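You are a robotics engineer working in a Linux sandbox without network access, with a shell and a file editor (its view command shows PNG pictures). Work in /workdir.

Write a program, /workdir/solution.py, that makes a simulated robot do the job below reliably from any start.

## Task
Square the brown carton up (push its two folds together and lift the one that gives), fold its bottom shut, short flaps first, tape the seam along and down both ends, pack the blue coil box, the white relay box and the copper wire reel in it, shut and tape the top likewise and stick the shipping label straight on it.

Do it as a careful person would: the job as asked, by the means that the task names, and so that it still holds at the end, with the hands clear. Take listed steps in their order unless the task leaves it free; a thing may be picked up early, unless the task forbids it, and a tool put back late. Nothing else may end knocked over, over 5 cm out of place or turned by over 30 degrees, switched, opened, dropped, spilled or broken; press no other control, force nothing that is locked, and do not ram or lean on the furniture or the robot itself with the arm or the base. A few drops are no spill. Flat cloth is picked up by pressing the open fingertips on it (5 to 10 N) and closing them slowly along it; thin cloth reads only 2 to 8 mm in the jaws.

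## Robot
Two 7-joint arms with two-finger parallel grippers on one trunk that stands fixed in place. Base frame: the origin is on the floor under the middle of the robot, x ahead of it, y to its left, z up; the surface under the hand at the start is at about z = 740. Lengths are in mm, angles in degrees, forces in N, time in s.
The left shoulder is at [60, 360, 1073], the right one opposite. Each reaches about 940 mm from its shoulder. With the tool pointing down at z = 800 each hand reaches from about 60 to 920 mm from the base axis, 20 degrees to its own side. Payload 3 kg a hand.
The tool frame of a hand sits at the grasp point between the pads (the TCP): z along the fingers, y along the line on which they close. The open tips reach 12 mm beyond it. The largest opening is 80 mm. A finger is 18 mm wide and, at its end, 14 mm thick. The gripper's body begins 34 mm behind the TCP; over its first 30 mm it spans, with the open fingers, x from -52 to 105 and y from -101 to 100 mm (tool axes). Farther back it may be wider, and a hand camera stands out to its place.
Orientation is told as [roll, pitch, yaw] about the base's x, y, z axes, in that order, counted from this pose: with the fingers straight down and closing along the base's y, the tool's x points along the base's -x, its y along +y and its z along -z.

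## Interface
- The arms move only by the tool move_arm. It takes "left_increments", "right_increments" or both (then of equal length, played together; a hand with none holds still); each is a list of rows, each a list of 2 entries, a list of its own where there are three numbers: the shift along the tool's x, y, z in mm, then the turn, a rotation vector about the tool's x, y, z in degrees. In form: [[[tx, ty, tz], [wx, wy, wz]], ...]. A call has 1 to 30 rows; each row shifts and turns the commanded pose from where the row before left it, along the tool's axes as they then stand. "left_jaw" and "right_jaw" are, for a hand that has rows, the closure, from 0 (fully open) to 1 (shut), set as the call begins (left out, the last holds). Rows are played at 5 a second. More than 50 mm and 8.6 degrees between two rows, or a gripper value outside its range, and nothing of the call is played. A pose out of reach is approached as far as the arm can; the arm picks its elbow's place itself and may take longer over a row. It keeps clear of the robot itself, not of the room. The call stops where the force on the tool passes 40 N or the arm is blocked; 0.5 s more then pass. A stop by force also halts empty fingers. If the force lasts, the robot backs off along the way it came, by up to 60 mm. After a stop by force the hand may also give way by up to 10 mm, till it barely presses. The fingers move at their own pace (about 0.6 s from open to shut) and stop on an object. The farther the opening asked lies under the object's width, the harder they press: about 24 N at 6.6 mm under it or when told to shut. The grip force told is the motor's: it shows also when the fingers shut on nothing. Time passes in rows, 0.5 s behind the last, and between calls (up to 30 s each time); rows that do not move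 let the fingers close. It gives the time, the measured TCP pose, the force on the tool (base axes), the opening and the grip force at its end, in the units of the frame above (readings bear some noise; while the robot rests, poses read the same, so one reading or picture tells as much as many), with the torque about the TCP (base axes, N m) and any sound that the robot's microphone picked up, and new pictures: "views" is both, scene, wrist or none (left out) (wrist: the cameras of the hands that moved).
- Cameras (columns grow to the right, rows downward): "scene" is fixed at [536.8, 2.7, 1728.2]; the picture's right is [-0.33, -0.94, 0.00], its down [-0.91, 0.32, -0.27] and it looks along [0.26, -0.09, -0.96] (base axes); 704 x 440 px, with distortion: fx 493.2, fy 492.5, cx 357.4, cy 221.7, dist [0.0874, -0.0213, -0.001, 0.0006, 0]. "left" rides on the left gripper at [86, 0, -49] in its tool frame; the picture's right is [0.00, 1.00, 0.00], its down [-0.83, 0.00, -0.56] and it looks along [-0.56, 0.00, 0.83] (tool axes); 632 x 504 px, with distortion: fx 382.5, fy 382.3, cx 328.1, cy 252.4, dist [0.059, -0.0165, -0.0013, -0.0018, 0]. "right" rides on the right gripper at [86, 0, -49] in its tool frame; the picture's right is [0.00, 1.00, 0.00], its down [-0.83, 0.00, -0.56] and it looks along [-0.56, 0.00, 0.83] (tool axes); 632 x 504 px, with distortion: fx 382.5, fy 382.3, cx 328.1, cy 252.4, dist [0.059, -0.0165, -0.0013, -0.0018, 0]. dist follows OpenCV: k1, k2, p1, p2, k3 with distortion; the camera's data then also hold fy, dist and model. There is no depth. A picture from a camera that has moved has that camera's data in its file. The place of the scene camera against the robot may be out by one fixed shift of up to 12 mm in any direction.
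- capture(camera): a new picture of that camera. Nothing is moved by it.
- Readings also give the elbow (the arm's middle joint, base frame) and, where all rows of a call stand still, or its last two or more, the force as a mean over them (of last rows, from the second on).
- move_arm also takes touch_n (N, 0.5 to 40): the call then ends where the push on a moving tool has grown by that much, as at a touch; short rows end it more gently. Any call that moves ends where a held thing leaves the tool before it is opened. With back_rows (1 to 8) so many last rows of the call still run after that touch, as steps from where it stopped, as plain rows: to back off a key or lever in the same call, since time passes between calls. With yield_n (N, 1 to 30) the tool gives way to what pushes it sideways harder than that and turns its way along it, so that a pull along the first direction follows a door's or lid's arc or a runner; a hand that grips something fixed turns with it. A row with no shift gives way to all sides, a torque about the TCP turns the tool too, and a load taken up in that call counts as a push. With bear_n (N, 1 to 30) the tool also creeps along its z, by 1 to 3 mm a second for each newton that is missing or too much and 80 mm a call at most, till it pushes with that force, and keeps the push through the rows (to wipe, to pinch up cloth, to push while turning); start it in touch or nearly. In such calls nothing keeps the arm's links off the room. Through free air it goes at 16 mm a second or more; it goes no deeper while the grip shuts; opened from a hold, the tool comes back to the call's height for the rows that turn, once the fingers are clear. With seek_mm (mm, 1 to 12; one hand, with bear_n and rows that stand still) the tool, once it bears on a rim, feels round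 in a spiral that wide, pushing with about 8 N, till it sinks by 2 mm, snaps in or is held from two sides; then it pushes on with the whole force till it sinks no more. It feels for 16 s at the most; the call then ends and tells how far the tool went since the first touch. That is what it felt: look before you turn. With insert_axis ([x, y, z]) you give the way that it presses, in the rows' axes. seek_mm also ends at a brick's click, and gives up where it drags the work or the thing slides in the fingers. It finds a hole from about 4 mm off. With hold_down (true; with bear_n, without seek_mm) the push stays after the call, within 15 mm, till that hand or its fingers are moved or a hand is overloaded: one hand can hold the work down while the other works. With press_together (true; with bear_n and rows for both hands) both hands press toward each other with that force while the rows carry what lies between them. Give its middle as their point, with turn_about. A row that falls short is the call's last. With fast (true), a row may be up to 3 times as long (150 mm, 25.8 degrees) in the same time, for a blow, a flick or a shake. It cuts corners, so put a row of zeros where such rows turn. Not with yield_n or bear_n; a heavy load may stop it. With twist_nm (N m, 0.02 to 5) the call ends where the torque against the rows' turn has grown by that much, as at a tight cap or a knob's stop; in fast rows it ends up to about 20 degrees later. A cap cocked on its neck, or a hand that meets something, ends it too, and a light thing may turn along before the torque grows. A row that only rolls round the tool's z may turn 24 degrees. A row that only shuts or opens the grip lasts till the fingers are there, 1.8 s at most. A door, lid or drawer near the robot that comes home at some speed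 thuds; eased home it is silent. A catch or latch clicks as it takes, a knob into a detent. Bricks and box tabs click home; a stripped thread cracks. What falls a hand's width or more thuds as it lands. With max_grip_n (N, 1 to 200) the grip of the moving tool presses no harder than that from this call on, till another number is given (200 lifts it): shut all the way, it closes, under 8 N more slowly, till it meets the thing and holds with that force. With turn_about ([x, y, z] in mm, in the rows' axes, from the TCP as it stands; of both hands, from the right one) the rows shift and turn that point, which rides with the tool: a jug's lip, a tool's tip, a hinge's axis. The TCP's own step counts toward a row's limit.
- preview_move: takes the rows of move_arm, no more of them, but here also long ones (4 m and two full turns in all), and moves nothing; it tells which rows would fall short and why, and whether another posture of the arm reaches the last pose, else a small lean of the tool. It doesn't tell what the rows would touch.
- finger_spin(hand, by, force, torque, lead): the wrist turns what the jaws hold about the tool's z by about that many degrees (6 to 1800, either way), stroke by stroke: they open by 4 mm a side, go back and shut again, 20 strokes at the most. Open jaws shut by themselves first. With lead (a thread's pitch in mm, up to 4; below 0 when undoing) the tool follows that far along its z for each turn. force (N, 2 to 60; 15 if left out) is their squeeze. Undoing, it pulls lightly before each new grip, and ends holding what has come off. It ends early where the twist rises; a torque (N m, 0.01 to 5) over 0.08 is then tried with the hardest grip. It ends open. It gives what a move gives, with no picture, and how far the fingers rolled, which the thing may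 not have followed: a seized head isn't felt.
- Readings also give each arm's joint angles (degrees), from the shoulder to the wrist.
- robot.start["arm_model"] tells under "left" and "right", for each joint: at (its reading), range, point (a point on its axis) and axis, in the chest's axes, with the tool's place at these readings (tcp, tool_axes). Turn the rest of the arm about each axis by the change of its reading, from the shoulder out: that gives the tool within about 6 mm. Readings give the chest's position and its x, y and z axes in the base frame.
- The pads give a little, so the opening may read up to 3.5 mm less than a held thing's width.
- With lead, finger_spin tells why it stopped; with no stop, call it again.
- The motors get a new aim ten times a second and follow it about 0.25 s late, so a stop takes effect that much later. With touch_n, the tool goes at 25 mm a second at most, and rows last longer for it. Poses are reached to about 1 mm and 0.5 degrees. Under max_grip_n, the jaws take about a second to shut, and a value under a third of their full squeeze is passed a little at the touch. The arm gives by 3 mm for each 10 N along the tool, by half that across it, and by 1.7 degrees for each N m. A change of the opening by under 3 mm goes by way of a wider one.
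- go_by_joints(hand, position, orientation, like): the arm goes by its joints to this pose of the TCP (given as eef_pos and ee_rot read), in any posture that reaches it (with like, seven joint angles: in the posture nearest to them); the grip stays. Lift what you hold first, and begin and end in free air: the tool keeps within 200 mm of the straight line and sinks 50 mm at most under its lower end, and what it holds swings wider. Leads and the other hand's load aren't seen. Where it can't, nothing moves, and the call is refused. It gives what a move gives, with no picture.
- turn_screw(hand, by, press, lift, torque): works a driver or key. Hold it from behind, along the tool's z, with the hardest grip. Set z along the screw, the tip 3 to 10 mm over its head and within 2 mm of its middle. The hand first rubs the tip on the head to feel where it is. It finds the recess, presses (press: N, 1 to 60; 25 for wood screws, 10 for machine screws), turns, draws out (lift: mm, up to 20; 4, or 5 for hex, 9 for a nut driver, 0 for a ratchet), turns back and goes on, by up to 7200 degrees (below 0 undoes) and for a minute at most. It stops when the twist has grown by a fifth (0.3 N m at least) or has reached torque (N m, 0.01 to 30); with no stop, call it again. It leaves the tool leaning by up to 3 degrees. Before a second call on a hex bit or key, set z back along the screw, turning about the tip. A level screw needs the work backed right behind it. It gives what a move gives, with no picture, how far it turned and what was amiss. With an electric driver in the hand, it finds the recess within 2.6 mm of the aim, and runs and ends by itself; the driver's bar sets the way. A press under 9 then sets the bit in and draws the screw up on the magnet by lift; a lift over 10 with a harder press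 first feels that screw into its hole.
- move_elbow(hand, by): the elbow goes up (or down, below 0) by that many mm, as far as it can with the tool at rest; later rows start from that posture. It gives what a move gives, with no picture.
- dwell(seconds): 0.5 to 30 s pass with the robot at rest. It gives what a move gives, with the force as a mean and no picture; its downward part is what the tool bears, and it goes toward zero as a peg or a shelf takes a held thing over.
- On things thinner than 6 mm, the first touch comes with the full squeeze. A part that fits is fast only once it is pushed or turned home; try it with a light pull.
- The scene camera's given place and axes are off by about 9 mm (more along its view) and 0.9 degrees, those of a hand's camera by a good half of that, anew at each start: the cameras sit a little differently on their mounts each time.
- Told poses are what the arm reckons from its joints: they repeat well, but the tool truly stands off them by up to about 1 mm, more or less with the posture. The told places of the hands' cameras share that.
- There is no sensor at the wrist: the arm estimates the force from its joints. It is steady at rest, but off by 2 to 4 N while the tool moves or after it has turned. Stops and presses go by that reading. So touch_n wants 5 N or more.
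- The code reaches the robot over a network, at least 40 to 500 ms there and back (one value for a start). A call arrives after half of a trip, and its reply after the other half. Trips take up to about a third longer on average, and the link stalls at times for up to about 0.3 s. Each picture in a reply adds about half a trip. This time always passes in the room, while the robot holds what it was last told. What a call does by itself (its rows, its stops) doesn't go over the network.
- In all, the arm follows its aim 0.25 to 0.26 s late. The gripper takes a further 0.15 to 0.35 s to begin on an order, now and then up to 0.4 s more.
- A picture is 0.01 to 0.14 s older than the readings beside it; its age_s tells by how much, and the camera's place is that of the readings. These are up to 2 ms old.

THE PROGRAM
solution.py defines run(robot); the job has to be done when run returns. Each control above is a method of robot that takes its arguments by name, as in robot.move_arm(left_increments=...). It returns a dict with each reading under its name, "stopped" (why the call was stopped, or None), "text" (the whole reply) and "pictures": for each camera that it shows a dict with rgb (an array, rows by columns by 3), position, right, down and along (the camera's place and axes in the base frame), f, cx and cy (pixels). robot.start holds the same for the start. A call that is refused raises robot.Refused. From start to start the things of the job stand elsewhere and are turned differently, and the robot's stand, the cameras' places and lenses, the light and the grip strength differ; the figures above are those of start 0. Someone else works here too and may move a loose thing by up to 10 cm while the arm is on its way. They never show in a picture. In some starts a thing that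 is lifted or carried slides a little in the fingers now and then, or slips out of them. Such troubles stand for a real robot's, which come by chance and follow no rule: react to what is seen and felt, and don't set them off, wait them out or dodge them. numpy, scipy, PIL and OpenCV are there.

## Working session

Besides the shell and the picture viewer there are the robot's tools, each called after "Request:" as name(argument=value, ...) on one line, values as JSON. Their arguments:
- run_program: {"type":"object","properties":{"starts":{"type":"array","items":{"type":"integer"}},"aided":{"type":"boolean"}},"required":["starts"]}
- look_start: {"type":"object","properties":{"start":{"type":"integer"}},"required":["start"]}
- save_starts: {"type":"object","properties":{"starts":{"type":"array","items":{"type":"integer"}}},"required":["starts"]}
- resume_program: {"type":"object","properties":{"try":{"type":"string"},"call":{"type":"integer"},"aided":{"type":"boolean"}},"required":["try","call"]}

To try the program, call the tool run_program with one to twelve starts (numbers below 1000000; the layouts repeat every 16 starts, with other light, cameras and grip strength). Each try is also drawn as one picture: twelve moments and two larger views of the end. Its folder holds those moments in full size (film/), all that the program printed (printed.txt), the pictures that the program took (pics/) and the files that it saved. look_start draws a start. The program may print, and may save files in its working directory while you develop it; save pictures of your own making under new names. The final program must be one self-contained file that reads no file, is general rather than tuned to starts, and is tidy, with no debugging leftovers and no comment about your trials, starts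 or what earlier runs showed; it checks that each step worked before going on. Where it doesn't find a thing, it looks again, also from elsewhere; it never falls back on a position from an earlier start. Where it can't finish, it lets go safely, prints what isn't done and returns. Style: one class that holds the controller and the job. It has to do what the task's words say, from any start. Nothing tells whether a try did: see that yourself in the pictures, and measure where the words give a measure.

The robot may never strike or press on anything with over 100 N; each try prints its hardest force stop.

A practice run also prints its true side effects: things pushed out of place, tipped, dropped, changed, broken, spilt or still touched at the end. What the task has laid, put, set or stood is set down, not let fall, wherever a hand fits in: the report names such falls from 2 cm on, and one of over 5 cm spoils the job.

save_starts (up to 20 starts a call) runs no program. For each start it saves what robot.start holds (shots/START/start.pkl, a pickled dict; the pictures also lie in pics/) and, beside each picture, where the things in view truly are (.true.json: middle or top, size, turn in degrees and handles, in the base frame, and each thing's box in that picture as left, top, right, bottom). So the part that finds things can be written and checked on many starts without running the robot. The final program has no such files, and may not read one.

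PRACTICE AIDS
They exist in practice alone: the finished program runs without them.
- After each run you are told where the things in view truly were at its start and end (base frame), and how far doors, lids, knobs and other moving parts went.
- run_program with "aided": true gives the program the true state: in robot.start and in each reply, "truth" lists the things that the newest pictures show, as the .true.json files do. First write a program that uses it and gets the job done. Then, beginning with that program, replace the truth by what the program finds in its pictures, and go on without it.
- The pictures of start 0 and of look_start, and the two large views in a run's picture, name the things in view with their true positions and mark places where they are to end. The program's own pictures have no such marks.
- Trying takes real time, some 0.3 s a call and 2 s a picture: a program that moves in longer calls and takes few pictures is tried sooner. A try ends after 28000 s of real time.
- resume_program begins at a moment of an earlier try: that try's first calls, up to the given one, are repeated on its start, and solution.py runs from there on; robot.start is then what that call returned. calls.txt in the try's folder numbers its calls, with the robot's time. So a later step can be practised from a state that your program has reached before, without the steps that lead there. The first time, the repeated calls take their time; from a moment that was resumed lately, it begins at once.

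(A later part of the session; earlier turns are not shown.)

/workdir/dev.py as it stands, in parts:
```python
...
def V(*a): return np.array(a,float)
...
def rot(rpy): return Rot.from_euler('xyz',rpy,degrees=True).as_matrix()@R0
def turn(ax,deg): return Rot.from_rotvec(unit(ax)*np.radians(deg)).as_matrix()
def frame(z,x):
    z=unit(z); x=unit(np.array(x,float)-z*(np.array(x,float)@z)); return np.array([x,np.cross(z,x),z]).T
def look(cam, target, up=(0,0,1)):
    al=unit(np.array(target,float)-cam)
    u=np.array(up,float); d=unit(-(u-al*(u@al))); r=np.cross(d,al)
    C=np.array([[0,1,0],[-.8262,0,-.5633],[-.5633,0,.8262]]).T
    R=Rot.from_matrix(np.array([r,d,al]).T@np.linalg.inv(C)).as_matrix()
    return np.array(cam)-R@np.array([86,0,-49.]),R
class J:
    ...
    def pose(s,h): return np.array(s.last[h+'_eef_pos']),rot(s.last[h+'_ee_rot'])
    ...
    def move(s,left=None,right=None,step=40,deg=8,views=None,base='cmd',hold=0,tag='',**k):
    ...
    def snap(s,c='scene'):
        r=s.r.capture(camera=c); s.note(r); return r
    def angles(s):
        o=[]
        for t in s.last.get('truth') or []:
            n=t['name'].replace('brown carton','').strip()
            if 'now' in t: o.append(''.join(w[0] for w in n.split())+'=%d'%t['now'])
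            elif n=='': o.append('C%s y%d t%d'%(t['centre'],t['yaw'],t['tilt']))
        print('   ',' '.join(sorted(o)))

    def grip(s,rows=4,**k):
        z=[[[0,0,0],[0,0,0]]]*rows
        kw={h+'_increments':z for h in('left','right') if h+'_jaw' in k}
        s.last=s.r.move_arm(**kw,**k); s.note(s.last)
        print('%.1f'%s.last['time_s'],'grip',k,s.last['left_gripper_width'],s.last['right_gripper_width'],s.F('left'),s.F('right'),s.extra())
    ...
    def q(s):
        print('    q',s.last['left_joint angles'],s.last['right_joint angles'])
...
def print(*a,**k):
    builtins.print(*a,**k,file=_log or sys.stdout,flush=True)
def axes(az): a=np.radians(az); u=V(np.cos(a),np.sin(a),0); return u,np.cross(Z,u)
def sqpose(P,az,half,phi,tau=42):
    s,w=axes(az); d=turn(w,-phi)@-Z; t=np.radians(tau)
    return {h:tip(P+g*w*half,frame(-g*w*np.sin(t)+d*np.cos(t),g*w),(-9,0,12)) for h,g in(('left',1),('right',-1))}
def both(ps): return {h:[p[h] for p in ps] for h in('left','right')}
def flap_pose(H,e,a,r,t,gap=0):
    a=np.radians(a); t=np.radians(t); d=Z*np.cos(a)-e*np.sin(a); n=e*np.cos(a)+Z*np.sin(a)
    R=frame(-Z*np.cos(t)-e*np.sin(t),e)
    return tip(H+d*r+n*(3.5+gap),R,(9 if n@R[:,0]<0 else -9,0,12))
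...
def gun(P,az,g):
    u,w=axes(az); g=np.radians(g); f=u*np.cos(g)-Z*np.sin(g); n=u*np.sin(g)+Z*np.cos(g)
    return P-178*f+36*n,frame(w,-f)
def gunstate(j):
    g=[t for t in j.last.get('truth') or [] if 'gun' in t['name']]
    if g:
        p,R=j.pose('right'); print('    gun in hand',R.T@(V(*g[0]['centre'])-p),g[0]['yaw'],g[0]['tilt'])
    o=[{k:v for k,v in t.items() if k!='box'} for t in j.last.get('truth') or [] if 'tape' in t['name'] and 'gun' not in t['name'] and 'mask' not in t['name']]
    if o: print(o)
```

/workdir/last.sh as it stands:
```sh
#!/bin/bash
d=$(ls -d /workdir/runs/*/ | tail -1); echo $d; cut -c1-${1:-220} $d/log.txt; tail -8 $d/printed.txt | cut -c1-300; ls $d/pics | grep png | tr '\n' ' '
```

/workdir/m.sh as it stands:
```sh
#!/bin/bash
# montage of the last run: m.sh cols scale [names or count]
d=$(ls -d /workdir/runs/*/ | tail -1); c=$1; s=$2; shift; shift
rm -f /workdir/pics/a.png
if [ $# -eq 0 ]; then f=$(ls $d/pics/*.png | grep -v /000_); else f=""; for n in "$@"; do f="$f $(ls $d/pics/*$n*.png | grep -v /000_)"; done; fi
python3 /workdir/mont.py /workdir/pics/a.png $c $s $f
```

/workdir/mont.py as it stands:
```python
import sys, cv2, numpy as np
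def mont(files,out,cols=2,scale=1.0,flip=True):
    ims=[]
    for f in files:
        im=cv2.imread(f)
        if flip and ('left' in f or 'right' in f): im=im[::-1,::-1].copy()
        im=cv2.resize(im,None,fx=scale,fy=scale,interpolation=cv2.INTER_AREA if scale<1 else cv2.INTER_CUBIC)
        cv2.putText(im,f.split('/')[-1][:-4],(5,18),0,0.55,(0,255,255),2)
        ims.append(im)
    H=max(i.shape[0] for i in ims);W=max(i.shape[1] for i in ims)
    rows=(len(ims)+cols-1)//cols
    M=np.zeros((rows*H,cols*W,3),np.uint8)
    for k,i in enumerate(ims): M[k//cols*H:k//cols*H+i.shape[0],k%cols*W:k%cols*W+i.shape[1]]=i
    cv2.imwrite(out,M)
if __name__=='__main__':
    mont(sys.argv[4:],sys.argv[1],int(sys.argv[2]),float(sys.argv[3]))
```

View /workdir/pics/a.png

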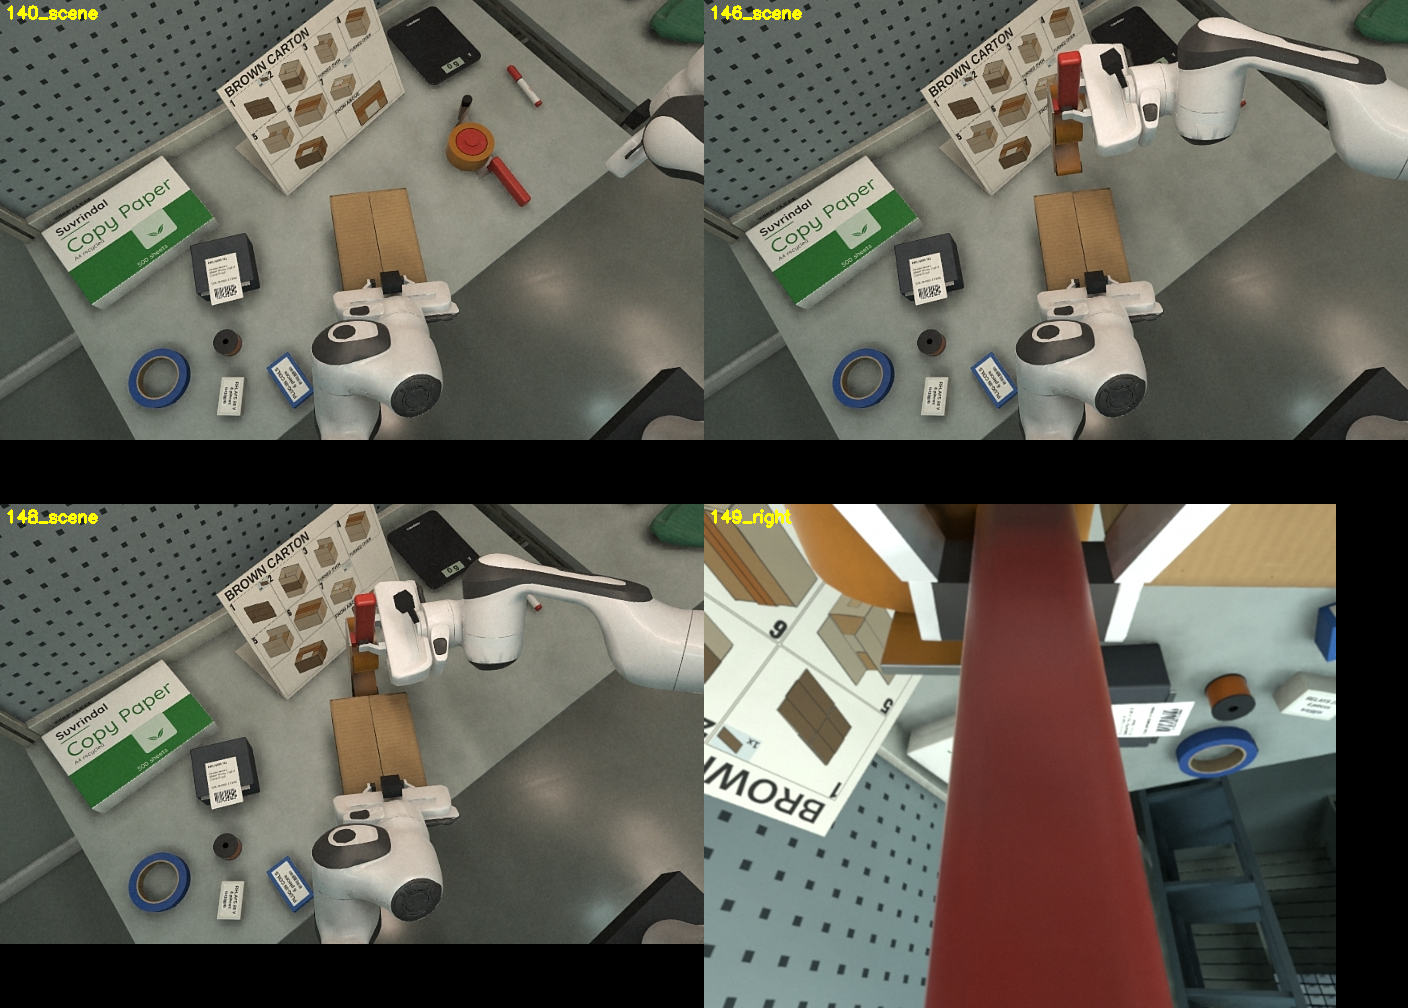

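```bash
cd /workdir; cat > solution.py <<'E'
import sys; sys.path.insert(0,'/workdir')
from dev import *
from dev import print
def run(robot):
    j=J(robot); az=-29.5; s,w=axes(az); T=V(701.5,-133.5,920.5)
    def go(pts,**k):
        j.move(right=[gun(T+s*a+Z*h,az,g) for a,h,g in pts],step=8,deg=4,hold=3,**k); gunstate(j)
        F=np.array(j.last['right_mean force']); print('    Fs,Fw,Fz',V(F@s,F@w,F[2]),'Tw %.2f'%(np.array(j.last['right_wrist_torque'])@w))
    go([(132,-55,88)])
    for a in(124,120,116): go([(a,-55,88)])
    j.angles()
    go([(116,-30,88)]); go([(116,-4,86)]); j.snap()
    go([(113.5+3*np.cos(b),-3+8*np.sin(b),86-b*6) for b in np.radians([30,60,90])]+[(105,6,75)]); j.angles()
    go([(60,6,68)]); j.snap(); j.angles()
    go([(0,6,65)]); j.snap(); j.angles()
    print(j.last['text'][-600:]); print([t['name'] for t in j.last['truth']])
E
```

```text
(no output)
```

Request:
resume_program(try="029_start9", call=107, aided=true)

```text
start 9: the program ran to its end; ended at 233 s after 12 calls; force stops 0; side effects: sp carton back bottom is still touched; sp carton front bottom is still touched; sp gun is still touched; picture: runs/030_start9/film.png
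truly, at the start (base frame, mm): brown carton middle [694.0, -136.0, 742.0], turned -81.0 degrees; blue coil box middle [724.0, 60.0, 758.0], turned -120.0 degrees; brown carton inside top [650.0, -143.0, 818.0], turned -81.0 degrees; white relay box middle [668.0, 259.0, 757.0], turned 141.0 degrees; copper wire reel middle [762.0, 212.0, 760.0], turned -32.0 degrees; shipping label middle [864.0, 142.0, 815.0], turned -114.0 degrees; brown carton left bottom flap middle [604.0, -115.0, 748.0], turned to 0.0 degrees (shut 90.0, open 0.0); brown carton front bottom flap middle [606.0, -150.0, 742.0], turned to 0.0 degrees (shut 90.0, open 0.0); brown carton back bottom flap middle [629.0, -298.0, 751.0], turned to 0.0 degrees (shut 90.0, open 0.0); brown carton left wall middle [688.0, -101.0, 748.0], turned to 2.0 degrees (shut 90.0, open 0.0); masking tape middle [790.0, 355.0, 752.0], turned -90.0 degrees; brown carton back wall middle [717.0, -284.0, 751.0], turned to 178.0 degrees (shut 90.0, open 0.0); label feeder middle [894.0, 129.0, 777.0], turned -114.0 degrees; brown carton left top flap middle [772.0, -88.0, 748.0], turned to 0.0 degrees (shut 90.0, open 0.0); brown carton front top flap middle [781.0, -122.0, 742.0], turned to 0.0 degrees (shut 90.0, open 0.0); brown carton back top flap middle [805.0, -270.0, 751.0], turned to 0.0 degrees (shut 90.0, open 0.0)
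truly, at the end (base frame, mm): brown carton middle [662.0, -199.0, 866.0], turned -29.0 degrees; blue coil box middle [621.0, 150.0, 758.0], turned 0.0 degrees; brown carton inside top [699.0, -132.0, 911.0], turned -29.0 degrees; white relay box middle [668.0, 259.0, 757.0], turned 141.0 degrees; copper wire reel middle [762.0, 212.0, 760.0], turned -32.0 degrees; shipping label middle [864.0, 142.0, 815.0], turned -114.0 degrees; brown carton left bottom flap middle [637.0, -99.0, 913.0], turned to 90.0 degrees (shut 90.0, open 0.0); red tape gun middle [691.0, -128.0, 1080.0], turned -29.0 degrees; brown carton left wall middle [604.0, -79.0, 866.0], turned to 87.4 degrees (shut 90.0, open 0.0); brown carton front bottom flap middle [680.0, -165.0, 917.0], turned to 90.3 degrees (shut 90.0, open 0.0); brown carton back bottom flap middle [723.0, -101.0, 917.0], turned to 90.3 degrees (shut 90.0, open 0.0); brown carton back wall middle [742.0, -67.0, 866.0], turned to 92.6 degrees (shut 90.0, open 0.0); brown carton right bottom flap middle [767.0, -167.0, 913.0], turned to 90.0 degrees (shut 90.0, open 0.0); label feeder middle [894.0, 129.0, 777.0], turned -114.0 degrees
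truly, parts that move: brown carton left bottom flap turns from 90 (shut) to 0 (open) degrees: 0 at the start, 0 to 90 on the way, 90 at the end; brown carton front bottom flap turns from 90 (shut) to 0 (open) degrees: 0 at the start, 0 to 90.3 on the way, 90.3 at the end; brown carton back bottom flap turns from 90 (shut) to 0 (open) degrees: 0 at the start, 0 to 90.3 on the way, 90.3 at the end; brown carton left wall turns from 90 (shut) to 0 (open) degrees: 2 at the start, 2 to 87.4 on the way, 87.4 at the end; brown carton back wall turns from 90 (shut) to 0 (open) degrees: 178 at the start, 92.6 to 178 on the way, 92.6 at the end; brown carton left top flap turns from 90 (shut) to 0 (open) degrees: 0 at the start, 0 to 0 on the way, 0 at the end; brown carton front top flap turns from 90 (shut) to 0 (open) degrees: 0 at the start, 0 to 0 on the way, 0 at the end; brown carton back top flap turns from 90 (shut) to 0 (open) degrees: 0 at the start, 0 to 0 on the way, 0 at the end
```

```bash
cd /workdir; ./last.sh 400; ./m.sh 2 1; tail -3 runs/030_start9/calls.txt
```

```text
/workdir/runs/030_start9/
214.8  r at [ 842.  -213.6 1044.6] err [-0.3 -0.4 -0. ] 0.4 F [ 1.7  0.3 -1. ] w 21.8  
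    gun in hand [-36.2  17.3  -0.6] -18.0 90
    Fs,Fw,Fz [ 1.1  0.7 -0.7] Tw -0.05
216.2  r at [ 835.6 -209.7 1044.5] err [ 0.3 -0.5 -0.1] 0.4 F [ 1.6  0.2 -0.4] w 21.8  
    gun in hand [-36.1  16.8  -0.8] -18.0 90
    Fs,Fw,Fz [1.  0.5 0.2] Tw -0.13
217.7  r at [ 832.3 -207.5 1045.2] err [ 0.5 -0.3  0.6] 0.8 F [ 3.8 -0.9 -0.2] w 21.8  
    gun in hand [-36.1  17.5  -0.3] -22.0 90
    Fs,Fw,Fz [ 3.5  1.  -0.4] Tw -0.54
219.1  r at [ 829.8 -206.6 1045. ] err [ 1.4 -1.3  0.4] 1.4 F [ 5.1 -1.6  0.3] w 21.8  
    gun in hand [-36.1  17.5   0.1] -23.0 90
    Fs,Fw,Fz [5.1 0.9 0.2] Tw -0.79
    C[662.0, -199.0, 866.0] y-29 t90 bbf=90 bw=92 fbf=90 lbf=90 lw=87 rbf=90
221.1  r at [ 829.  -206.6 1069.6] err [ 0.6 -1.3 -0. ] 1.4 F [ 5.9 -2.3 -0.7] w 21.8  {'heard': 'rip'}
    gun in hand [-36.7  17.3   0. ] -25.0 90
    Fs,Fw,Fz [ 5.8  0.8 -1.2] Tw -0.73
223.2  r at [ 823.9 -203.6 1097. ] err [ 1.  -1.4  0.4] 0.9 F [ 2.6 -3.5 -0.9] w 22.2  {'heard': 'rip'}
    gun in hand [-36.7  17.8  -0.2] -28.0 90
    Fs,Fw,Fz [ 4.2 -1.5 -1.3] Tw -0.56
226.2  r at [ 782.4 -179.2 1110.6] err [-0.7  0.4  2.8] 0.4 F [ 2.3 -1.   6. ] w 21.8  {'heard': 'rip'}
    gun in hand [-36.3  17.2  -0.3] -27.0 91
    Fs,Fw,Fz [2.6 0.2 6.1] Tw -0.32
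    C[662.0, -199.0, 866.0] y-29 t90 bbf=90 bw=92 fbf=90 lbf=90 lw=87 rbf=90 rw=87
229.2  r at [ 724.  -146.4 1107.5] err [-0.7  0.2  2.5] 0.3 F [ 1.1 -0.9  6.9] w 21.8  {'heard': 'rip'}
    gun in hand [-36.7  17.2  -0.1] -29.0 90
    Fs,Fw,Fz [ 1.6 -0.3  6.8] Tw -0.21
    C[662.0, -199.0, 866.0] y-29 t90 bbf=90 bw=92 fbf=90 lbf=90 lw=87 rbf=90 rw=87
232.5  r at [ 663.4 -112.8 1104.9] err [-1.  -0.3  1.9] 0.6 F [ 1.5 -0.5  8.1] w 21.8  {'heard': 'rip, rip'}
    gun in hand [-36.   17.7   0.1] -29.0 90
    Fs,Fw,Fz [1.8 0.  8.5] Tw -0.51
    C[662.0, -199.0, 866.0] y-29 t90 bbf=90 bw=92 fbf=90 lbf=90 lw=87 rbf=90
: [290.0, 271.1, 1287.1]
right_eef_pos: [663.4, -112.8, 1104.9]
right_ee_rot: [90.6, 64.5, -28.7]
right_wrist_force: [1.5, -0.5, 8.1]
right_mean force: [1.62, -0.87, 8.51]
right_wrist_torque: [-0.55, -0.28, -0.11]
right_gripper_width: 21.8
right_gripper_force: 26.7
right_joint angles: [-61.2, 51.5, 88.8, 120.4, 101.2, 21.0, -4.0]
right_elbow: [251.9, -538.0, 1268.1]
right joints allow a turn about the tool's z of: [210.0, -210.0]
chest position: [-0.3, 0.1, 1073.0]
chest axes: [[1.0, 0.0, 0.0005], [0.0, 1.0, -0.0001], [-0.0005, 0.0001, 1.0]]
heard: rip, rip
stops so far: 5, the hardest at 49 N
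['brown carton', 'blue coil box', 'brown carton inside', 'white relay box', 'copper wire reel', 'shipping label', 'brown carton left bottom flap', 'red tape gun', 'brown carton left wall', 'brown carton front bottom flap', 'brown carton back bottom flap', 'brown carton back wall', 'brown carton right bottom flap', 'label feeder']
156_scene.png 159_scene.png 161_scene.png 117 229.4 s capture
118 232.5 s move_arm
119 232.6 s capture
```

View /workdir/pics/a.png

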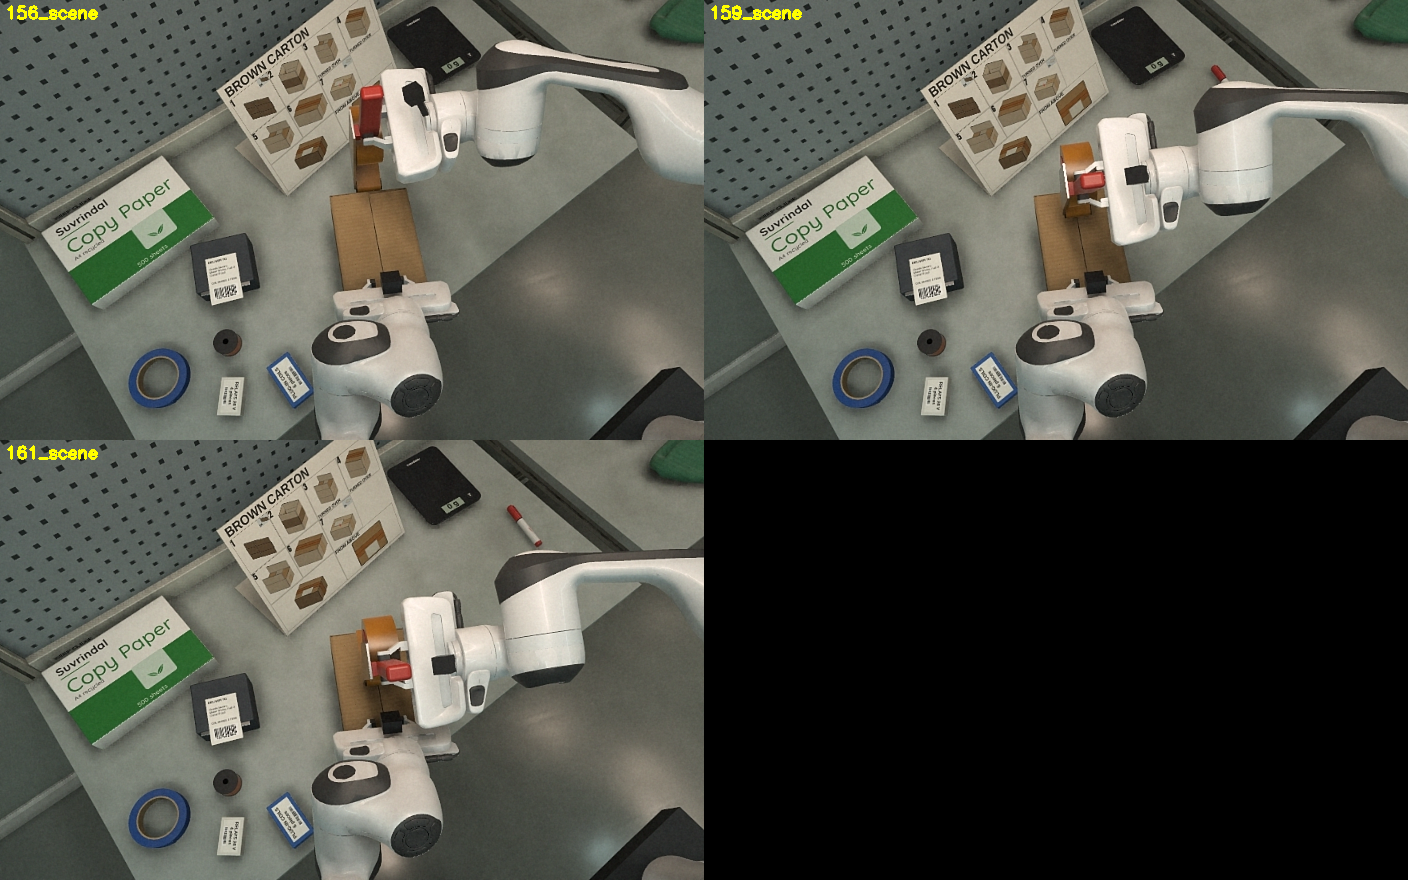

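```bash
cd /workdir
cat > solution.py <<'E'
import sys; sys.path.insert(0,'/workdir')
from dev import *
from dev import print
def run(robot):
    j=J(robot); az=-29.5; s,w=axes(az); T=V(701.5,-133.5,920.5)
    j.cmd['right']=gun(T+Z*6,az,65)
    def go(pts,**k):
        j.move(right=[gun(T+s*a+Z*h,az,g) for a,h,g in pts],step=8,deg=4,hold=3,**k); gunstate(j)
        F=np.array(j.last['right_mean force']); print('    Fs,Fw,Fz',V(F@s,F@w,F[2]),'Tw %.2f'%(np.array(j.last['right_wrist_torque'])@w))
    p,R=j.pose('left')
    j.move(left=(p+Z*25-s*10,R),step=10); j.snap(); j.angles()
    def L(h,a=-20): return flap_pose(T-Z*3.5+w*75+s*a,w,90,22,42,h)
    j.move(left=[(p+Z*40+w*110-s*20,R),L(40)],left_jaw=.5); j.q(); j.snap('left')
    j.move(left=L(-9),step=10); j.angles(); j.q(); j.snap(); j.snap('left')
    go([(-50,6,55),(-105,6,46)]); j.angles(); j.snap('left')
    go([(-113.5-3*np.sin(b),-3+8*np.cos(b),45-b*3) for b in np.radians([0,30,60,90])]); j.angles()
    go([(-116,-25,40),(-116,-55,40)]); j.angles(); j.q(); j.snap()
    for g in(48,54,60,66): go([(-116,-55,g)]); j.angles()
    go([(-140,-55,66)]); j.angles()
    go([(-180,-55,66)]); j.angles(); j.snap()
E
```

```text
(no output)
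```

Request:
resume_program(try="030_start9", call=118, aided=true)

```text
start 9: the program crashed; ended at 256 s after 15 calls; force stops 1, the hardest at 41 N; side effects: sp carton back bottom is still touched; sp gun is still touched; picture: runs/031_start9/film.png
truly, at the start (base frame, mm): brown carton middle [694.0, -136.0, 742.0], turned -81.0 degrees; blue coil box middle [724.0, 60.0, 758.0], turned -120.0 degrees; brown carton inside top [650.0, -143.0, 818.0], turned -81.0 degrees; white relay box middle [668.0, 259.0, 757.0], turned 141.0 degrees; copper wire reel middle [762.0, 212.0, 760.0], turned -32.0 degrees; shipping label middle [864.0, 142.0, 815.0], turned -114.0 degrees; brown carton left bottom flap middle [604.0, -115.0, 748.0], turned to 0.0 degrees (shut 90.0, open 0.0); brown carton front bottom flap middle [606.0, -150.0, 742.0], turned to 0.0 degrees (shut 90.0, open 0.0); brown carton back bottom flap middle [629.0, -298.0, 751.0], turned to 0.0 degrees (shut 90.0, open 0.0); brown carton left wall middle [688.0, -101.0, 748.0], turned to 2.0 degrees (shut 90.0, open 0.0); masking tape middle [790.0, 355.0, 752.0], turned -90.0 degrees; brown carton back wall middle [717.0, -284.0, 751.0], turned to 178.0 degrees (shut 90.0, open 0.0); label feeder middle [894.0, 129.0, 777.0], turned -114.0 degrees; brown carton left top flap middle [772.0, -88.0, 748.0], turned to 0.0 degrees (shut 90.0, open 0.0); brown carton front top flap middle [781.0, -122.0, 742.0], turned to 0.0 degrees (shut 90.0, open 0.0); brown carton back top flap middle [805.0, -270.0, 751.0], turned to 0.0 degrees (shut 90.0, open 0.0)
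truly, at the end (base frame, mm): blue coil box middle [621.0, 150.0, 758.0], turned 0.0 degrees; brown carton inside top [702.0, -125.0, 911.0], turned -29.0 degrees; white relay box middle [668.0, 259.0, 757.0], turned 141.0 degrees; copper wire reel middle [762.0, 212.0, 760.0], turned -32.0 degrees; shipping label middle [864.0, 142.0, 815.0], turned -114.0 degrees; brown carton back bottom flap middle [727.0, -94.0, 917.0], turned to 90.3 degrees (shut 90.0, open 0.0); red tape gun middle [574.0, -57.0, 1042.0], turned -21.0 degrees; brown carton back wall middle [745.0, -61.0, 866.0], turned to 92.6 degrees (shut 90.0, open 0.0); brown carton left bottom flap middle [640.0, -92.0, 913.0], turned to 90.1 degrees (shut 90.0, open 0.0); brown carton front bottom flap middle [683.0, -159.0, 917.0], turned to 90.3 degrees (shut 90.0, open 0.0); brown carton right bottom flap middle [770.0, -161.0, 913.0], turned to 90.0 degrees (shut 90.0, open 0.0); brown carton left wall middle [607.0, -72.0, 866.0], turned to 87.4 degrees (shut 90.0, open 0.0); brown carton right wall middle [803.0, -181.0, 866.0], turned to 87.4 degrees (shut 90.0, open 0.0); brown carton left top flap middle [607.0, -72.0, 781.0], turned to -0.0 degrees (shut 90.0, open 0.0); label feeder middle [894.0, 129.0, 777.0], turned -114.0 degrees; leaflet middle [1096.0, -276.0, 873.0], turned -82.0 degrees
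truly, parts that move: brown carton left bottom flap turns from 90 (shut) to 0 (open) degrees: 0 at the start, 0 to 90.1 on the way, 90.1 at the end; brown carton front bottom flap turns from 90 (shut) to 0 (open) degrees: 0 at the start, 0 to 90.3 on the way, 90.3 at the end; brown carton back bottom flap turns from 90 (shut) to 0 (open) degrees: 0 at the start, 0 to 90.4 on the way, 90.3 at the end; brown carton left wall turns from 90 (shut) to 0 (open) degrees: 2 at the start, 2 to 87.4 on the way, 87.4 at the end; brown carton back wall turns from 90 (shut) to 0 (open) degrees: 178 at the start, 92.6 to 178 on the way, 92.6 at the end; brown carton left top flap turns from 90 (shut) to 0 (open) degrees: 0 at the start, 0 to 0 on the way, -0 at the end; brown carton front top flap turns from 90 (shut) to 0 (open) degrees: 0 at the start, 0 to 0 on the way, 0 at the end; brown carton back top flap turns from 90 (shut) to 0 (open) degrees: 0 at the start, 0 to 0 on the way, 0 at the end
Traceback (most recent call last):
  File "solution.py", line 18, in run
    for g in(48,54,60,66): go([(-116,-55,g)]); j.angles()
                           ~~^^^^^^^^^^^^^^^^
  File "solution.py", line 9, in go
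    F=np.array(j.last['right_mean force']); print('    Fs,Fw,Fz',V(F@s,F@w,F[2]),'Tw %.2f'%(np.array(j.last['right_wrist_torque'])@w))
               ~~~~~~^^^^^^^^^^^^^^^^^^^^
KeyError: 'right_mean force'
```

```bash
cd /workdir; ./last.sh 250; ./m.sh 3 0.8; tail -3 runs/031_start9/calls.txt
```

```text
/workdir/runs/031_start9/
233.8  l at [614.8 -87.  946.1] err [  0.2   1.1 -11.3] 0.7 F [-0.5 -3.2 -1.7] w 43.7  
    C[660.0, -198.0, 866.0] y-29 t90 bbf=90 bw=92 fbf=90 lbf=90 lw=87 rbf=90 rw=87
237.7  l at [711.2 -75.2 963. ] err [  0.3   1.2 -12.4] 0.6 F [-4.  -2.3 -0.6] w 40.0  
    q [-6.1, 82.3, 81.3, 51.7, -37.3, 78.6, -79.2] [-61.2, 51.6, 88.8, 120.3, 101.2, 21.0, -3.7]
239.6  l at [711.5 -74.8 933.9] err [0.6 1.6 7.5] 0.7 F [-10.6   0.4  35.3] w 39.2  
    C[660.0, -198.0, 866.0] y-29 t90 bbf=90 bw=92 fbf=90 rbf=90 rw=87
    q [-6.6, 84.1, 79.7, 53.1, -36.9, 75.7, -80.9] [-61.1, 51.6, 88.7, 120.3, 101.1, 21.1, -3.9]
245.7  r at [ 524.3  -34.2 1080.4] err [-0.7 -0.5  0.8] 0.2 F [-0.1 -0.1  7. ] w 21.8  {'heard': 'rip, rip, rip'}
    gun in hand [-36.2  18.   -1.2] -30.0 90
    Fs,Fw,Fz [0.1 0.2 6.4] Tw -0.43
    bbf=90 bw=92 fbf=90 lbf=90 ltf=0 lw=87 rbf=90 rw=87
248.3  r at [ 501.1  -20.8 1062.2] err [-1.1 -0.1  2.1] 1.0 F [-0.6  1.8 11.3] w 22.6  
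    gun in hand [-35.1  19.4  -1.1] -29.0 90
    Fs,Fw,Fz [-1.3  1.3 11. ] Tw -0.97
    bbf=90 bw=92 fbf=90 lbf=90 ltf=0 lw=87 rbf=90 rw=87
250.9  r at [ 501.   -20.6 1010.6] err [-1.   0.   3.1] 3.8 F [ 0.  -0.6 15.1] w 30.0  {'heard': 'rip'}
    gun in hand [-28.8  29.    1.7] -24.0 93
    Fs,Fw,Fz [ 0.5 -0.3 15.1] Tw -2.12
    bbf=90 bw=92 fbf=90 lbf=90 ltf=0 lw=87 rbf=90 rw=87
    q [-6.6, 84.0, 79.6, 52.8, -36.8, 75.8, -81.1] [-55.9, 33.0, 83.3, 143.4, 138.4, 45.9, -59.8]
253.2  r at [ 517.3  -29.7 1026.3] err [-2.9  1.2  4.4] 4.1 F [-6.1  1.7 19.6] w 31.1  
    gun in hand [-28.6  31.3   1.6] -22.0 95
    Fs,Fw,Fz [-5.7 -1.2 19.2] Tw -2.30
    C[662.0, -196.0, 866.0] y-29 t90 bbf=90 bw=92 fbf=90 lbf=90 ltf=0 lw=87 rbf=90 rw=87
255.0  r at [ 529.4  -36.1 1038.4] err [-5.4  3.1  7.7] 5.2 F [-14.3   2.   28.4] w 31.4  
    gun in hand [-28.8  30.7   1.7] -21.0 96
    Fs,Fw,Fz [-13.9  -5.6  28.8] Tw -2.89
    C[663.0, -193.0, 866.0] y-29 t90 bbf=90 bw=92 fbf=90 lbf=90 ltf=0 lw=87 rbf=90 rw=87
256.2  r at [ 536.6  -39.  1043.6] err [-13.6   8.9   5.9] 9.9 F [-1.1 -1.1  7. ] w 31.1 stopped in row 3 (right hand): the force on the tool passed its limit at 41 N (the readings are from after the 
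    gun in hand [-27.8  30.7   2.6] -21.0 95
  File "solution.py", line 18, in run
    for g in(48,54,60,66): go([(-116,-55,g)]); j.angles()
                           ~~^^^^^^^^^^^^^^^^
  File "solution.py", line 9, in go
    F=np.array(j.last['right_mean force']); print('    Fs,Fw,Fz',V(F@s,F@w,F[2]),'Tw %.2f'%(np.array(j.last['right_wrist_torque'])@w))
               ~~~~~~^^^^^^^^^^^^^^^^^^^^
KeyError: 'right_mean force'
164_scene.png 166_left.png 168_scene.png 169_left.png 171_left.png 174_scene.png 131 253.2 s move_arm
132 255.0 s move_arm
133 256.2 s move_arm
```

View /workdir/pics/a.png

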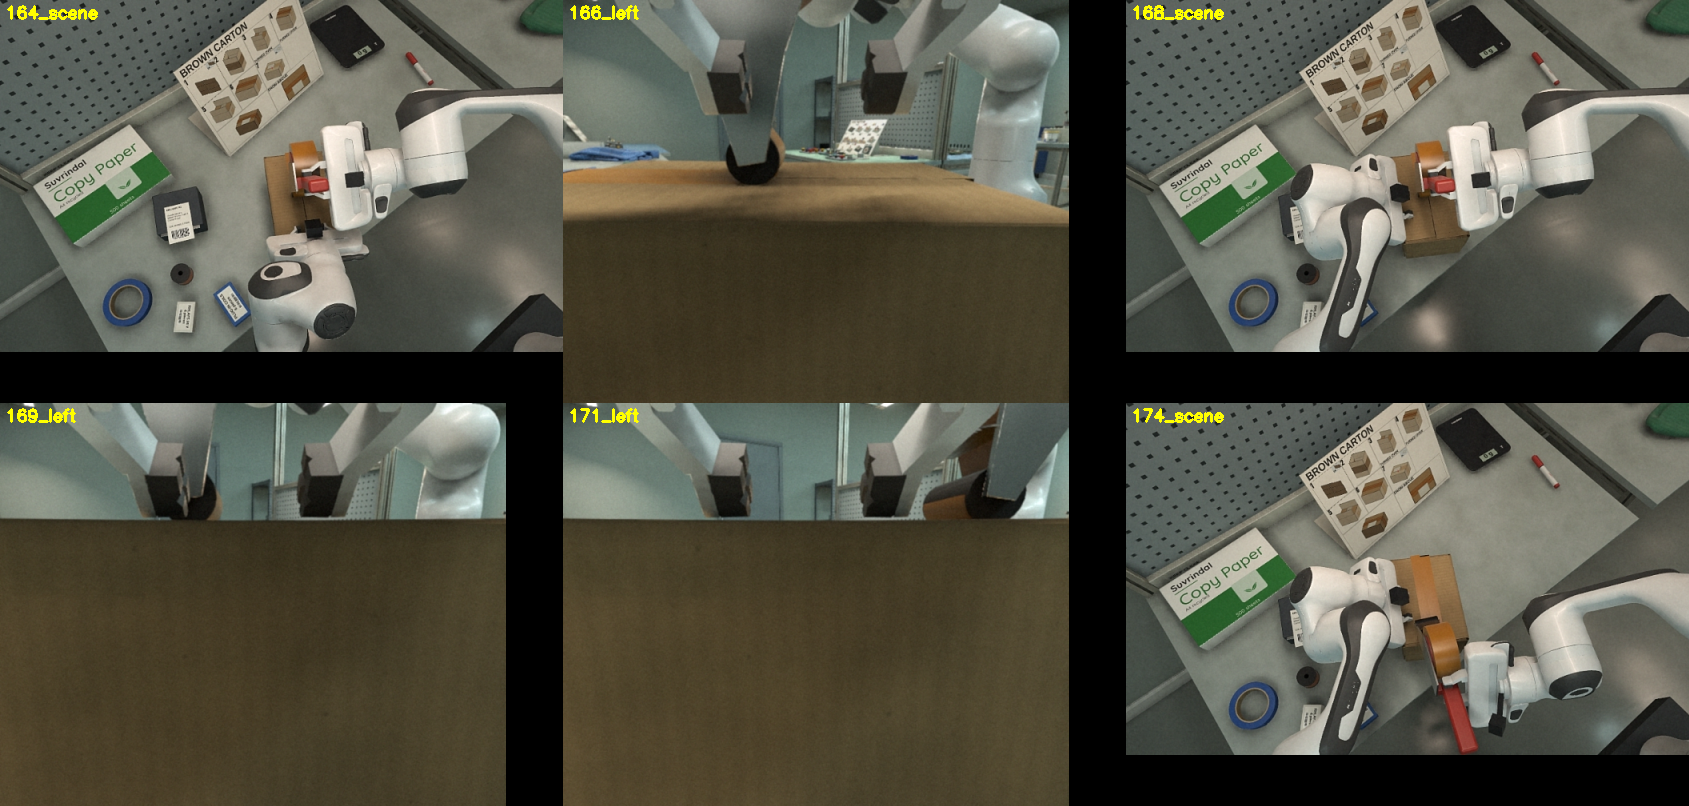

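```bash
cd /workdir; sed -n 119,130p runs/031_start9/calls.txt; cat >> dev.py <<'E'
def roll(T,az,a,h,b,g,F):
    "roller touching surface point (a,h) whose outward normal is b deg from up toward +s, with force F"
    s,w=axes(az); b=np.radians(b); N=s*np.sin(b)+Z*np.cos(b); n=s*np.sin(np.radians(g))+Z*np.cos(np.radians(g))
    return gun(T+s*a+Z*h+N*12-F*(0.4*N+1.0*n*(n@N)),az,g)
E
cat > solution.py <<'E'
import sys; sys.path.insert(0,'/workdir')
from dev import *
from dev import print
def run(robot):
    j=J(robot); az=-29.5; s,w=axes(az); T=V(701.5,-133.5,920.5)
    j.cmd['right']=gun(T+Z*6-s*105,az,46)
    def go(pts,**k):
        j.move(right=[roll(T,az,*p) for p in pts],step=8,deg=4,hold=3,**k); gunstate(j)
        F=np.array(j.last.get('right_mean force',[0,0,0])); print('    Fs,Fw,Fz',V(F@s,F@w,F[2]),'Tw %.2f'%(np.array(j.last['right_wrist_torque'])@w))
    go([(-113.5,0,-b,45-b/18,5) for b in (0,20,40)]); j.angles()
    go([(-113.5,0,-b,45-b/18,5) for b in (60,75,90)]); j.angles()
    go([(-113.5,-25,-90,40,6),(-113.5,-55,-90,40,6)]); j.angles(); j.q(); j.snap()
    for g in(48,54,60,66):
        go([(-113.5,-55,-90,g,5)]); j.angles()
        if j.last.get('heard'): break
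    go([(-135,-55,-90,g,0)]); j.angles()
    go([(-175,-55,-90,g,0)]); j.angles(); j.snap()
E
```

```text
119 233.8 s move_arm
120 233.9 s capture
121 237.7 s move_arm
122 237.8 s capture
123 239.6 s move_arm
124 239.8 s capture
125 239.9 s capture
126 245.7 s move_arm
127 245.8 s capture
128 248.3 s move_arm
129 250.9 s move_arm
130 251.1 s capture
```

Request:
resume_program(try="031_start9", call=126, aided=true)

```text
start 9: the program ran to its end; ended at 260 s after 8 calls; force stops 0; side effects: sp carton back bottom is still touched; sp gun is still touched; picture: runs/032_start9/film.png
truly, at the start (base frame, mm): brown carton middle [694.0, -136.0, 742.0], turned -81.0 degrees; blue coil box middle [724.0, 60.0, 758.0], turned -120.0 degrees; brown carton inside top [650.0, -143.0, 818.0], turned -81.0 degrees; white relay box middle [668.0, 259.0, 757.0], turned 141.0 degrees; copper wire reel middle [762.0, 212.0, 760.0], turned -32.0 degrees; shipping label middle [864.0, 142.0, 815.0], turned -114.0 degrees; brown carton left bottom flap middle [604.0, -115.0, 748.0], turned to 0.0 degrees (shut 90.0, open 0.0); brown carton front bottom flap middle [606.0, -150.0, 742.0], turned to 0.0 degrees (shut 90.0, open 0.0); brown carton back bottom flap middle [629.0, -298.0, 751.0], turned to 0.0 degrees (shut 90.0, open 0.0); brown carton left wall middle [688.0, -101.0, 748.0], turned to 2.0 degrees (shut 90.0, open 0.0); masking tape middle [790.0, 355.0, 752.0], turned -90.0 degrees; brown carton back wall middle [717.0, -284.0, 751.0], turned to 178.0 degrees (shut 90.0, open 0.0); label feeder middle [894.0, 129.0, 777.0], turned -114.0 degrees; brown carton left top flap middle [772.0, -88.0, 748.0], turned to 0.0 degrees (shut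 90.0, open 0.0); brown carton front top flap middle [781.0, -122.0, 742.0], turned to 0.0 degrees (shut 90.0, open 0.0); brown carton back top flap middle [805.0, -270.0, 751.0], turned to 0.0 degrees (shut 90.0, open 0.0)
truly, at the end (base frame, mm): brown carton middle [662.0, -197.0, 866.0], turned -29.0 degrees; blue coil box middle [621.0, 150.0, 758.0], turned 0.0 degrees; brown carton inside top [699.0, -130.0, 911.0], turned -29.0 degrees; white relay box middle [668.0, 259.0, 757.0], turned 141.0 degrees; copper wire reel middle [762.0, 212.0, 760.0], turned -32.0 degrees; shipping label middle [864.0, 142.0, 815.0], turned -114.0 degrees; brown carton back bottom flap middle [723.0, -99.0, 917.0], turned to 90.3 degrees (shut 90.0, open 0.0); red tape gun middle [490.0, -16.0, 1005.0], turned -30.0 degrees; brown carton left bottom flap middle [636.0, -97.0, 913.0], turned to 90.0 degrees (shut 90.0, open 0.0); brown carton front bottom flap middle [680.0, -164.0, 917.0], turned to 90.3 degrees (shut 90.0, open 0.0); brown carton right bottom flap middle [767.0, -165.0, 913.0], turned to 90.0 degrees (shut 90.0, open 0.0); brown carton left wall middle [604.0, -77.0, 866.0], turned to 87.4 degrees (shut 90.0, open 0.0); brown carton right wall middle [800.0, -185.0, 866.0], turned to 87.4 degrees (shut 90.0, open 0.0); brown carton left top flap middle [604.0, -77.0, 781.0], turned to -0.0 degrees (shut 90.0, open 0.0); label feeder middle [894.0, 129.0, 777.0], turned -114.0 degrees; leaflet middle [1096.0, -276.0, 873.0], turned -82.0 degrees
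truly, parts that move: brown carton left bottom flap turns from 90 (shut) to 0 (open) degrees: 0 at the start, 0 to 90 on the way, 90 at the end; brown carton front bottom flap turns from 90 (shut) to 0 (open) degrees: 0 at the start, 0 to 90.3 on the way, 90.3 at the end; brown carton back bottom flap turns from 90 (shut) to 0 (open) degrees: 0 at the start, 0 to 90.3 on the way, 90.3 at the end; brown carton left wall turns from 90 (shut) to 0 (open) degrees: 2 at the start, 2 to 87.4 on the way, 87.4 at the end; brown carton back wall turns from 90 (shut) to 0 (open) degrees: 178 at the start, 92.6 to 178 on the way, 92.6 at the end; brown carton left top flap turns from 90 (shut) to 0 (open) degrees: 0 at the start, 0 to 0 on the way, -0 at the end; brown carton front top flap turns from 90 (shut) to 0 (open) degrees: 0 at the start, 0 to 0 on the way, 0 at the end; brown carton back top flap turns from 90 (shut) to 0 (open) degrees: 0 at the start, 0 to 0 on the way, 0 at the end
```

```bash
cd /workdir; ./last.sh 250; ./m.sh 2 1; tail -3 runs/032_start9/calls.txt
```

```text
/workdir/runs/032_start9/
247.7  r at [ 503.   -22.7 1074. ] err [-1.3 -0.8 -1. ] 0.7 F [1.2 0.7 0. ] w 21.8  
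    gun in hand [-36.6  18.1  -0.2] -29.0 90
    Fs,Fw,Fz [1.2 1.2 0.4] Tw 0.11
    C[661.0, -197.0, 866.0] y-29 t90 bbf=90 bw=92 fbf=90 lbf=90 lw=87 rbf=90
249.6  r at [ 495.7  -18.7 1065.5] err [-1.6 -0.7  0.5] 0.4 F [-1.2  1.4  2.2] w 21.8  
    gun in hand [-36.1  18.3   0. ] -29.0 90
    Fs,Fw,Fz [-1.6  0.6  2.2] Tw 0.12
    C[661.0, -197.0, 866.0] y-29 t90 bbf=90 bw=92 fbf=90 lbf=90 lw=87 rbf=90
252.5  r at [ 496.5  -18.7 1010.5] err [-1.5 -0.3  0.1] 0.9 F [-0.2  2.3  0.7] w 22.6  {'heard': 'rip'}
    gun in hand [-36.8  16.6  -0.3] -30.0 90
    Fs,Fw,Fz [-1.7  1.8  0.4] Tw 0.50
    C[661.0, -197.0, 866.0] y-29 t90 bbf=90 bw=92 fbf=90 lbf=90 lw=87 rbf=90
    q [-6.5, 84.0, 79.6, 52.9, -36.8, 75.7, -81.0] [-56.4, 33.9, 84.3, 143.8, 139.2, 45.1, -56.5]
254.9  r at [ 514.1  -28.7 1024.4] err [-1.9 -0.1  0. ] 1.0 F [-2.5  2.2 -0.8] w 22.6  {'heard': 'snap'}
    gun in hand [-36.7  15.6  -0.8] -30.0 90
    Fs,Fw,Fz [-3.6  0.7 -0.1] Tw 0.52
    C[662.0, -197.0, 866.0] y-29 t90 bbf=90 bw=92 fbf=90 lbf=90 ltf=0 lw=87 rbf=90 rw=87
257.7  r at [ 492.8  -16.6 1021.6] err [-0.4 -1.  -0.3] 0.4 F [ 1.5  0.  -0.6] w 22.6  
    gun in hand [-37.1  16.5  -0.4] -30.0 90
    Fs,Fw,Fz [ 1.5 -0.2 -1.2] Tw 0.05
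    C[662.0, -197.0, 866.0] y-29 t90 bbf=90 bw=92 fbf=90 lbf=90 ltf=0 lw=87 rbf=90 rw=87
259.9  r at [ 458.3    2.6 1021.4] err [-0.1 -1.5 -0.5] 0.3 F [0.9 0.  1.3] w 22.6  
    gun in hand [-36.8  16.3  -0.7] -30.0 90
    Fs,Fw,Fz [1.  0.5 1.1] Tw 0.01
    C[662.0, -197.0, 866.0] y-29 t90 bbf=90 bw=92 fbf=90 lbf=90 ltf=0 lw=87 rbf=90 rw=87
177_scene.png 181_scene.png 132 257.7 s move_arm
133 259.9 s move_arm
134 260.1 s capture
```

View /workdir/pics/a.png

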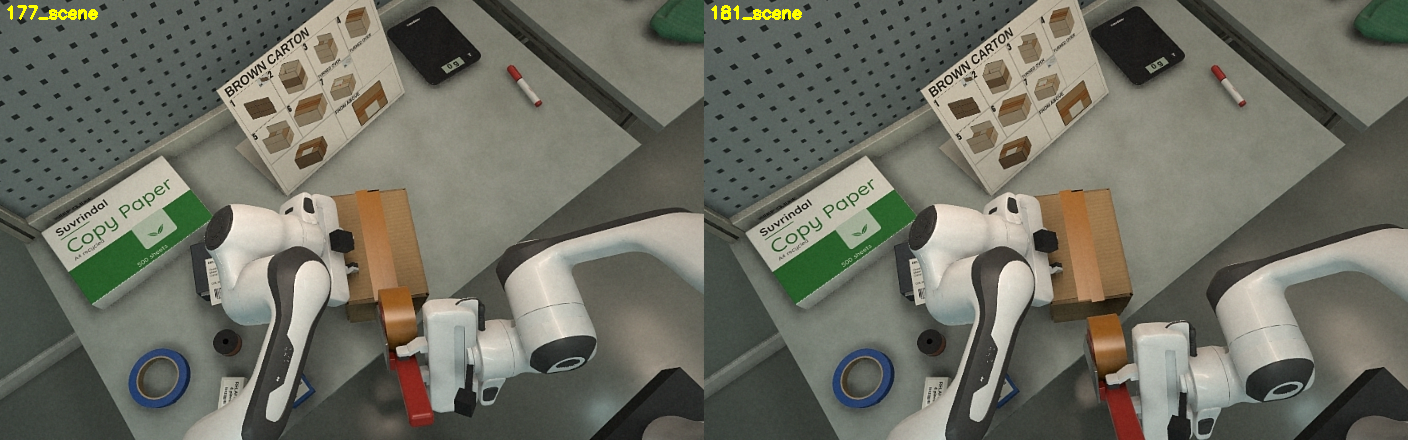

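```bash
cd /workdir
cat > solution.py <<'E'
import sys; sys.path.insert(0,'/workdir')
from dev import *
from dev import print
def run(robot):
    j=J(robot); az=-29.5; s,w=axes(az); T=V(701,-131.5,920.5)
    p,R=j.pose('left')
    f,_=axes(-8); P=V(719.8,-518.5,770); Rg=frame(-Z,-f)
    j.move(right=[gun(T-s*180-w*60+Z*60,az,48),(P+Z*260,Rg),(P+Z*30,Rg)],left=[(p+Z*50+w*30,R),(V(600,200,1050),rot([0,0,0])),(V(600,200,1050),rot([0,0,0]))],step=35,deg=7); j.q()
    j.move(right=(P,Rg),step=10,hold=1); j.grip(right_jaw=.25); j.move(right=(P+Z*200,Rg)); j.snap(); print(j.truth['red tape gun'])
    j.move(left=look(T-s*260+Z*60,T-s*113-Z*30),views='wrist')
    j.move(left=(V(600,200,1050),rot([0,0,0])))
    H=78.5
    def pose(C,az,b,G,half,phi): 
        u,w=axes(az); return sqpose(C+turn(w,b)@(u*G[0]+Z*G[1]),az,half,phi-b)
    C0=V(701,-131.5,866); C1=V(670,-130,866); G=(-20,15)
    j.move(**both([pose(C0+Z*130,az,0,G,H+40,25),pose(C0,az,0,G,H+15,25)]),left_jaw=.45,right_jaw=.45); j.angles()
    j.move(**pose(C0,az,0,G,H-5,25),step=6,hold=2); j.angles()
    j.move(**both([pose(C0+(C1-C0)*k+Z*up,az*(1-k),0,G,H-5,25) for k,up in((0,5),(.33,5),(.66,5),(1,5),(1,-1))]),step=15,deg=5); j.angles()
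    j.move(**pose(C1,0,0,G,H+15,25),step=10); j.snap(); j.angles()
    G=(0,0)
    j.move(**both([pose(C1,0,0,G,H+15,p) for p in(0,-20,-45)])); j.q()
    j.move(**pose(C1,0,0,G,H-5,-45),step=6,hold=2); j.angles()
    def at(b,up,half=H-5):
        r=np.radians(b); return pose(V(670-b*.3,-130,740+126*np.cos(r)+113.5*np.sin(r)+up),0,-b,G,half,-45)
    j.move(**both([at(b,6) for b in range(0,91,10)]),step=15,deg=5); j.angles(); j.q()
    j.move(**at(90,-1),step=4,hold=1); j.move(**at(90,-1,H+15),step=10); j.snap(); j.angles()
    C2=V(643,-130,853.5); G=(25,25)
    j.move(**both([pose(C2,0,0,G,H+15,p) for p in(20,0,-20,-45)])); j.q()
    j.move(**pose(C2,0,0,G,H-5,-45),step=6,hold=2); j.angles()
    def at(b,up,half=H-5):
        r=np.radians(b); return pose(V(643+b*.45,-130,740+113.5*np.cos(r)+54.5*np.sin(r)+up),0,-b,G,half,-45)
    j.move(**both([at(b,6) for b in range(0,91,10)]),step=15,deg=5); j.angles(); j.q()
    j.move(**at(90,-1),step=4,hold=1); j.move(**at(90,-1,H+20),step=10); j.snap(); j.angles()
    j.move(**both([at(90,130,H+50),sqpose(V(600,-130,1050),0,H+220,0,0)])); j.snap(); j.angles()
E
```

```text
(no output)
```

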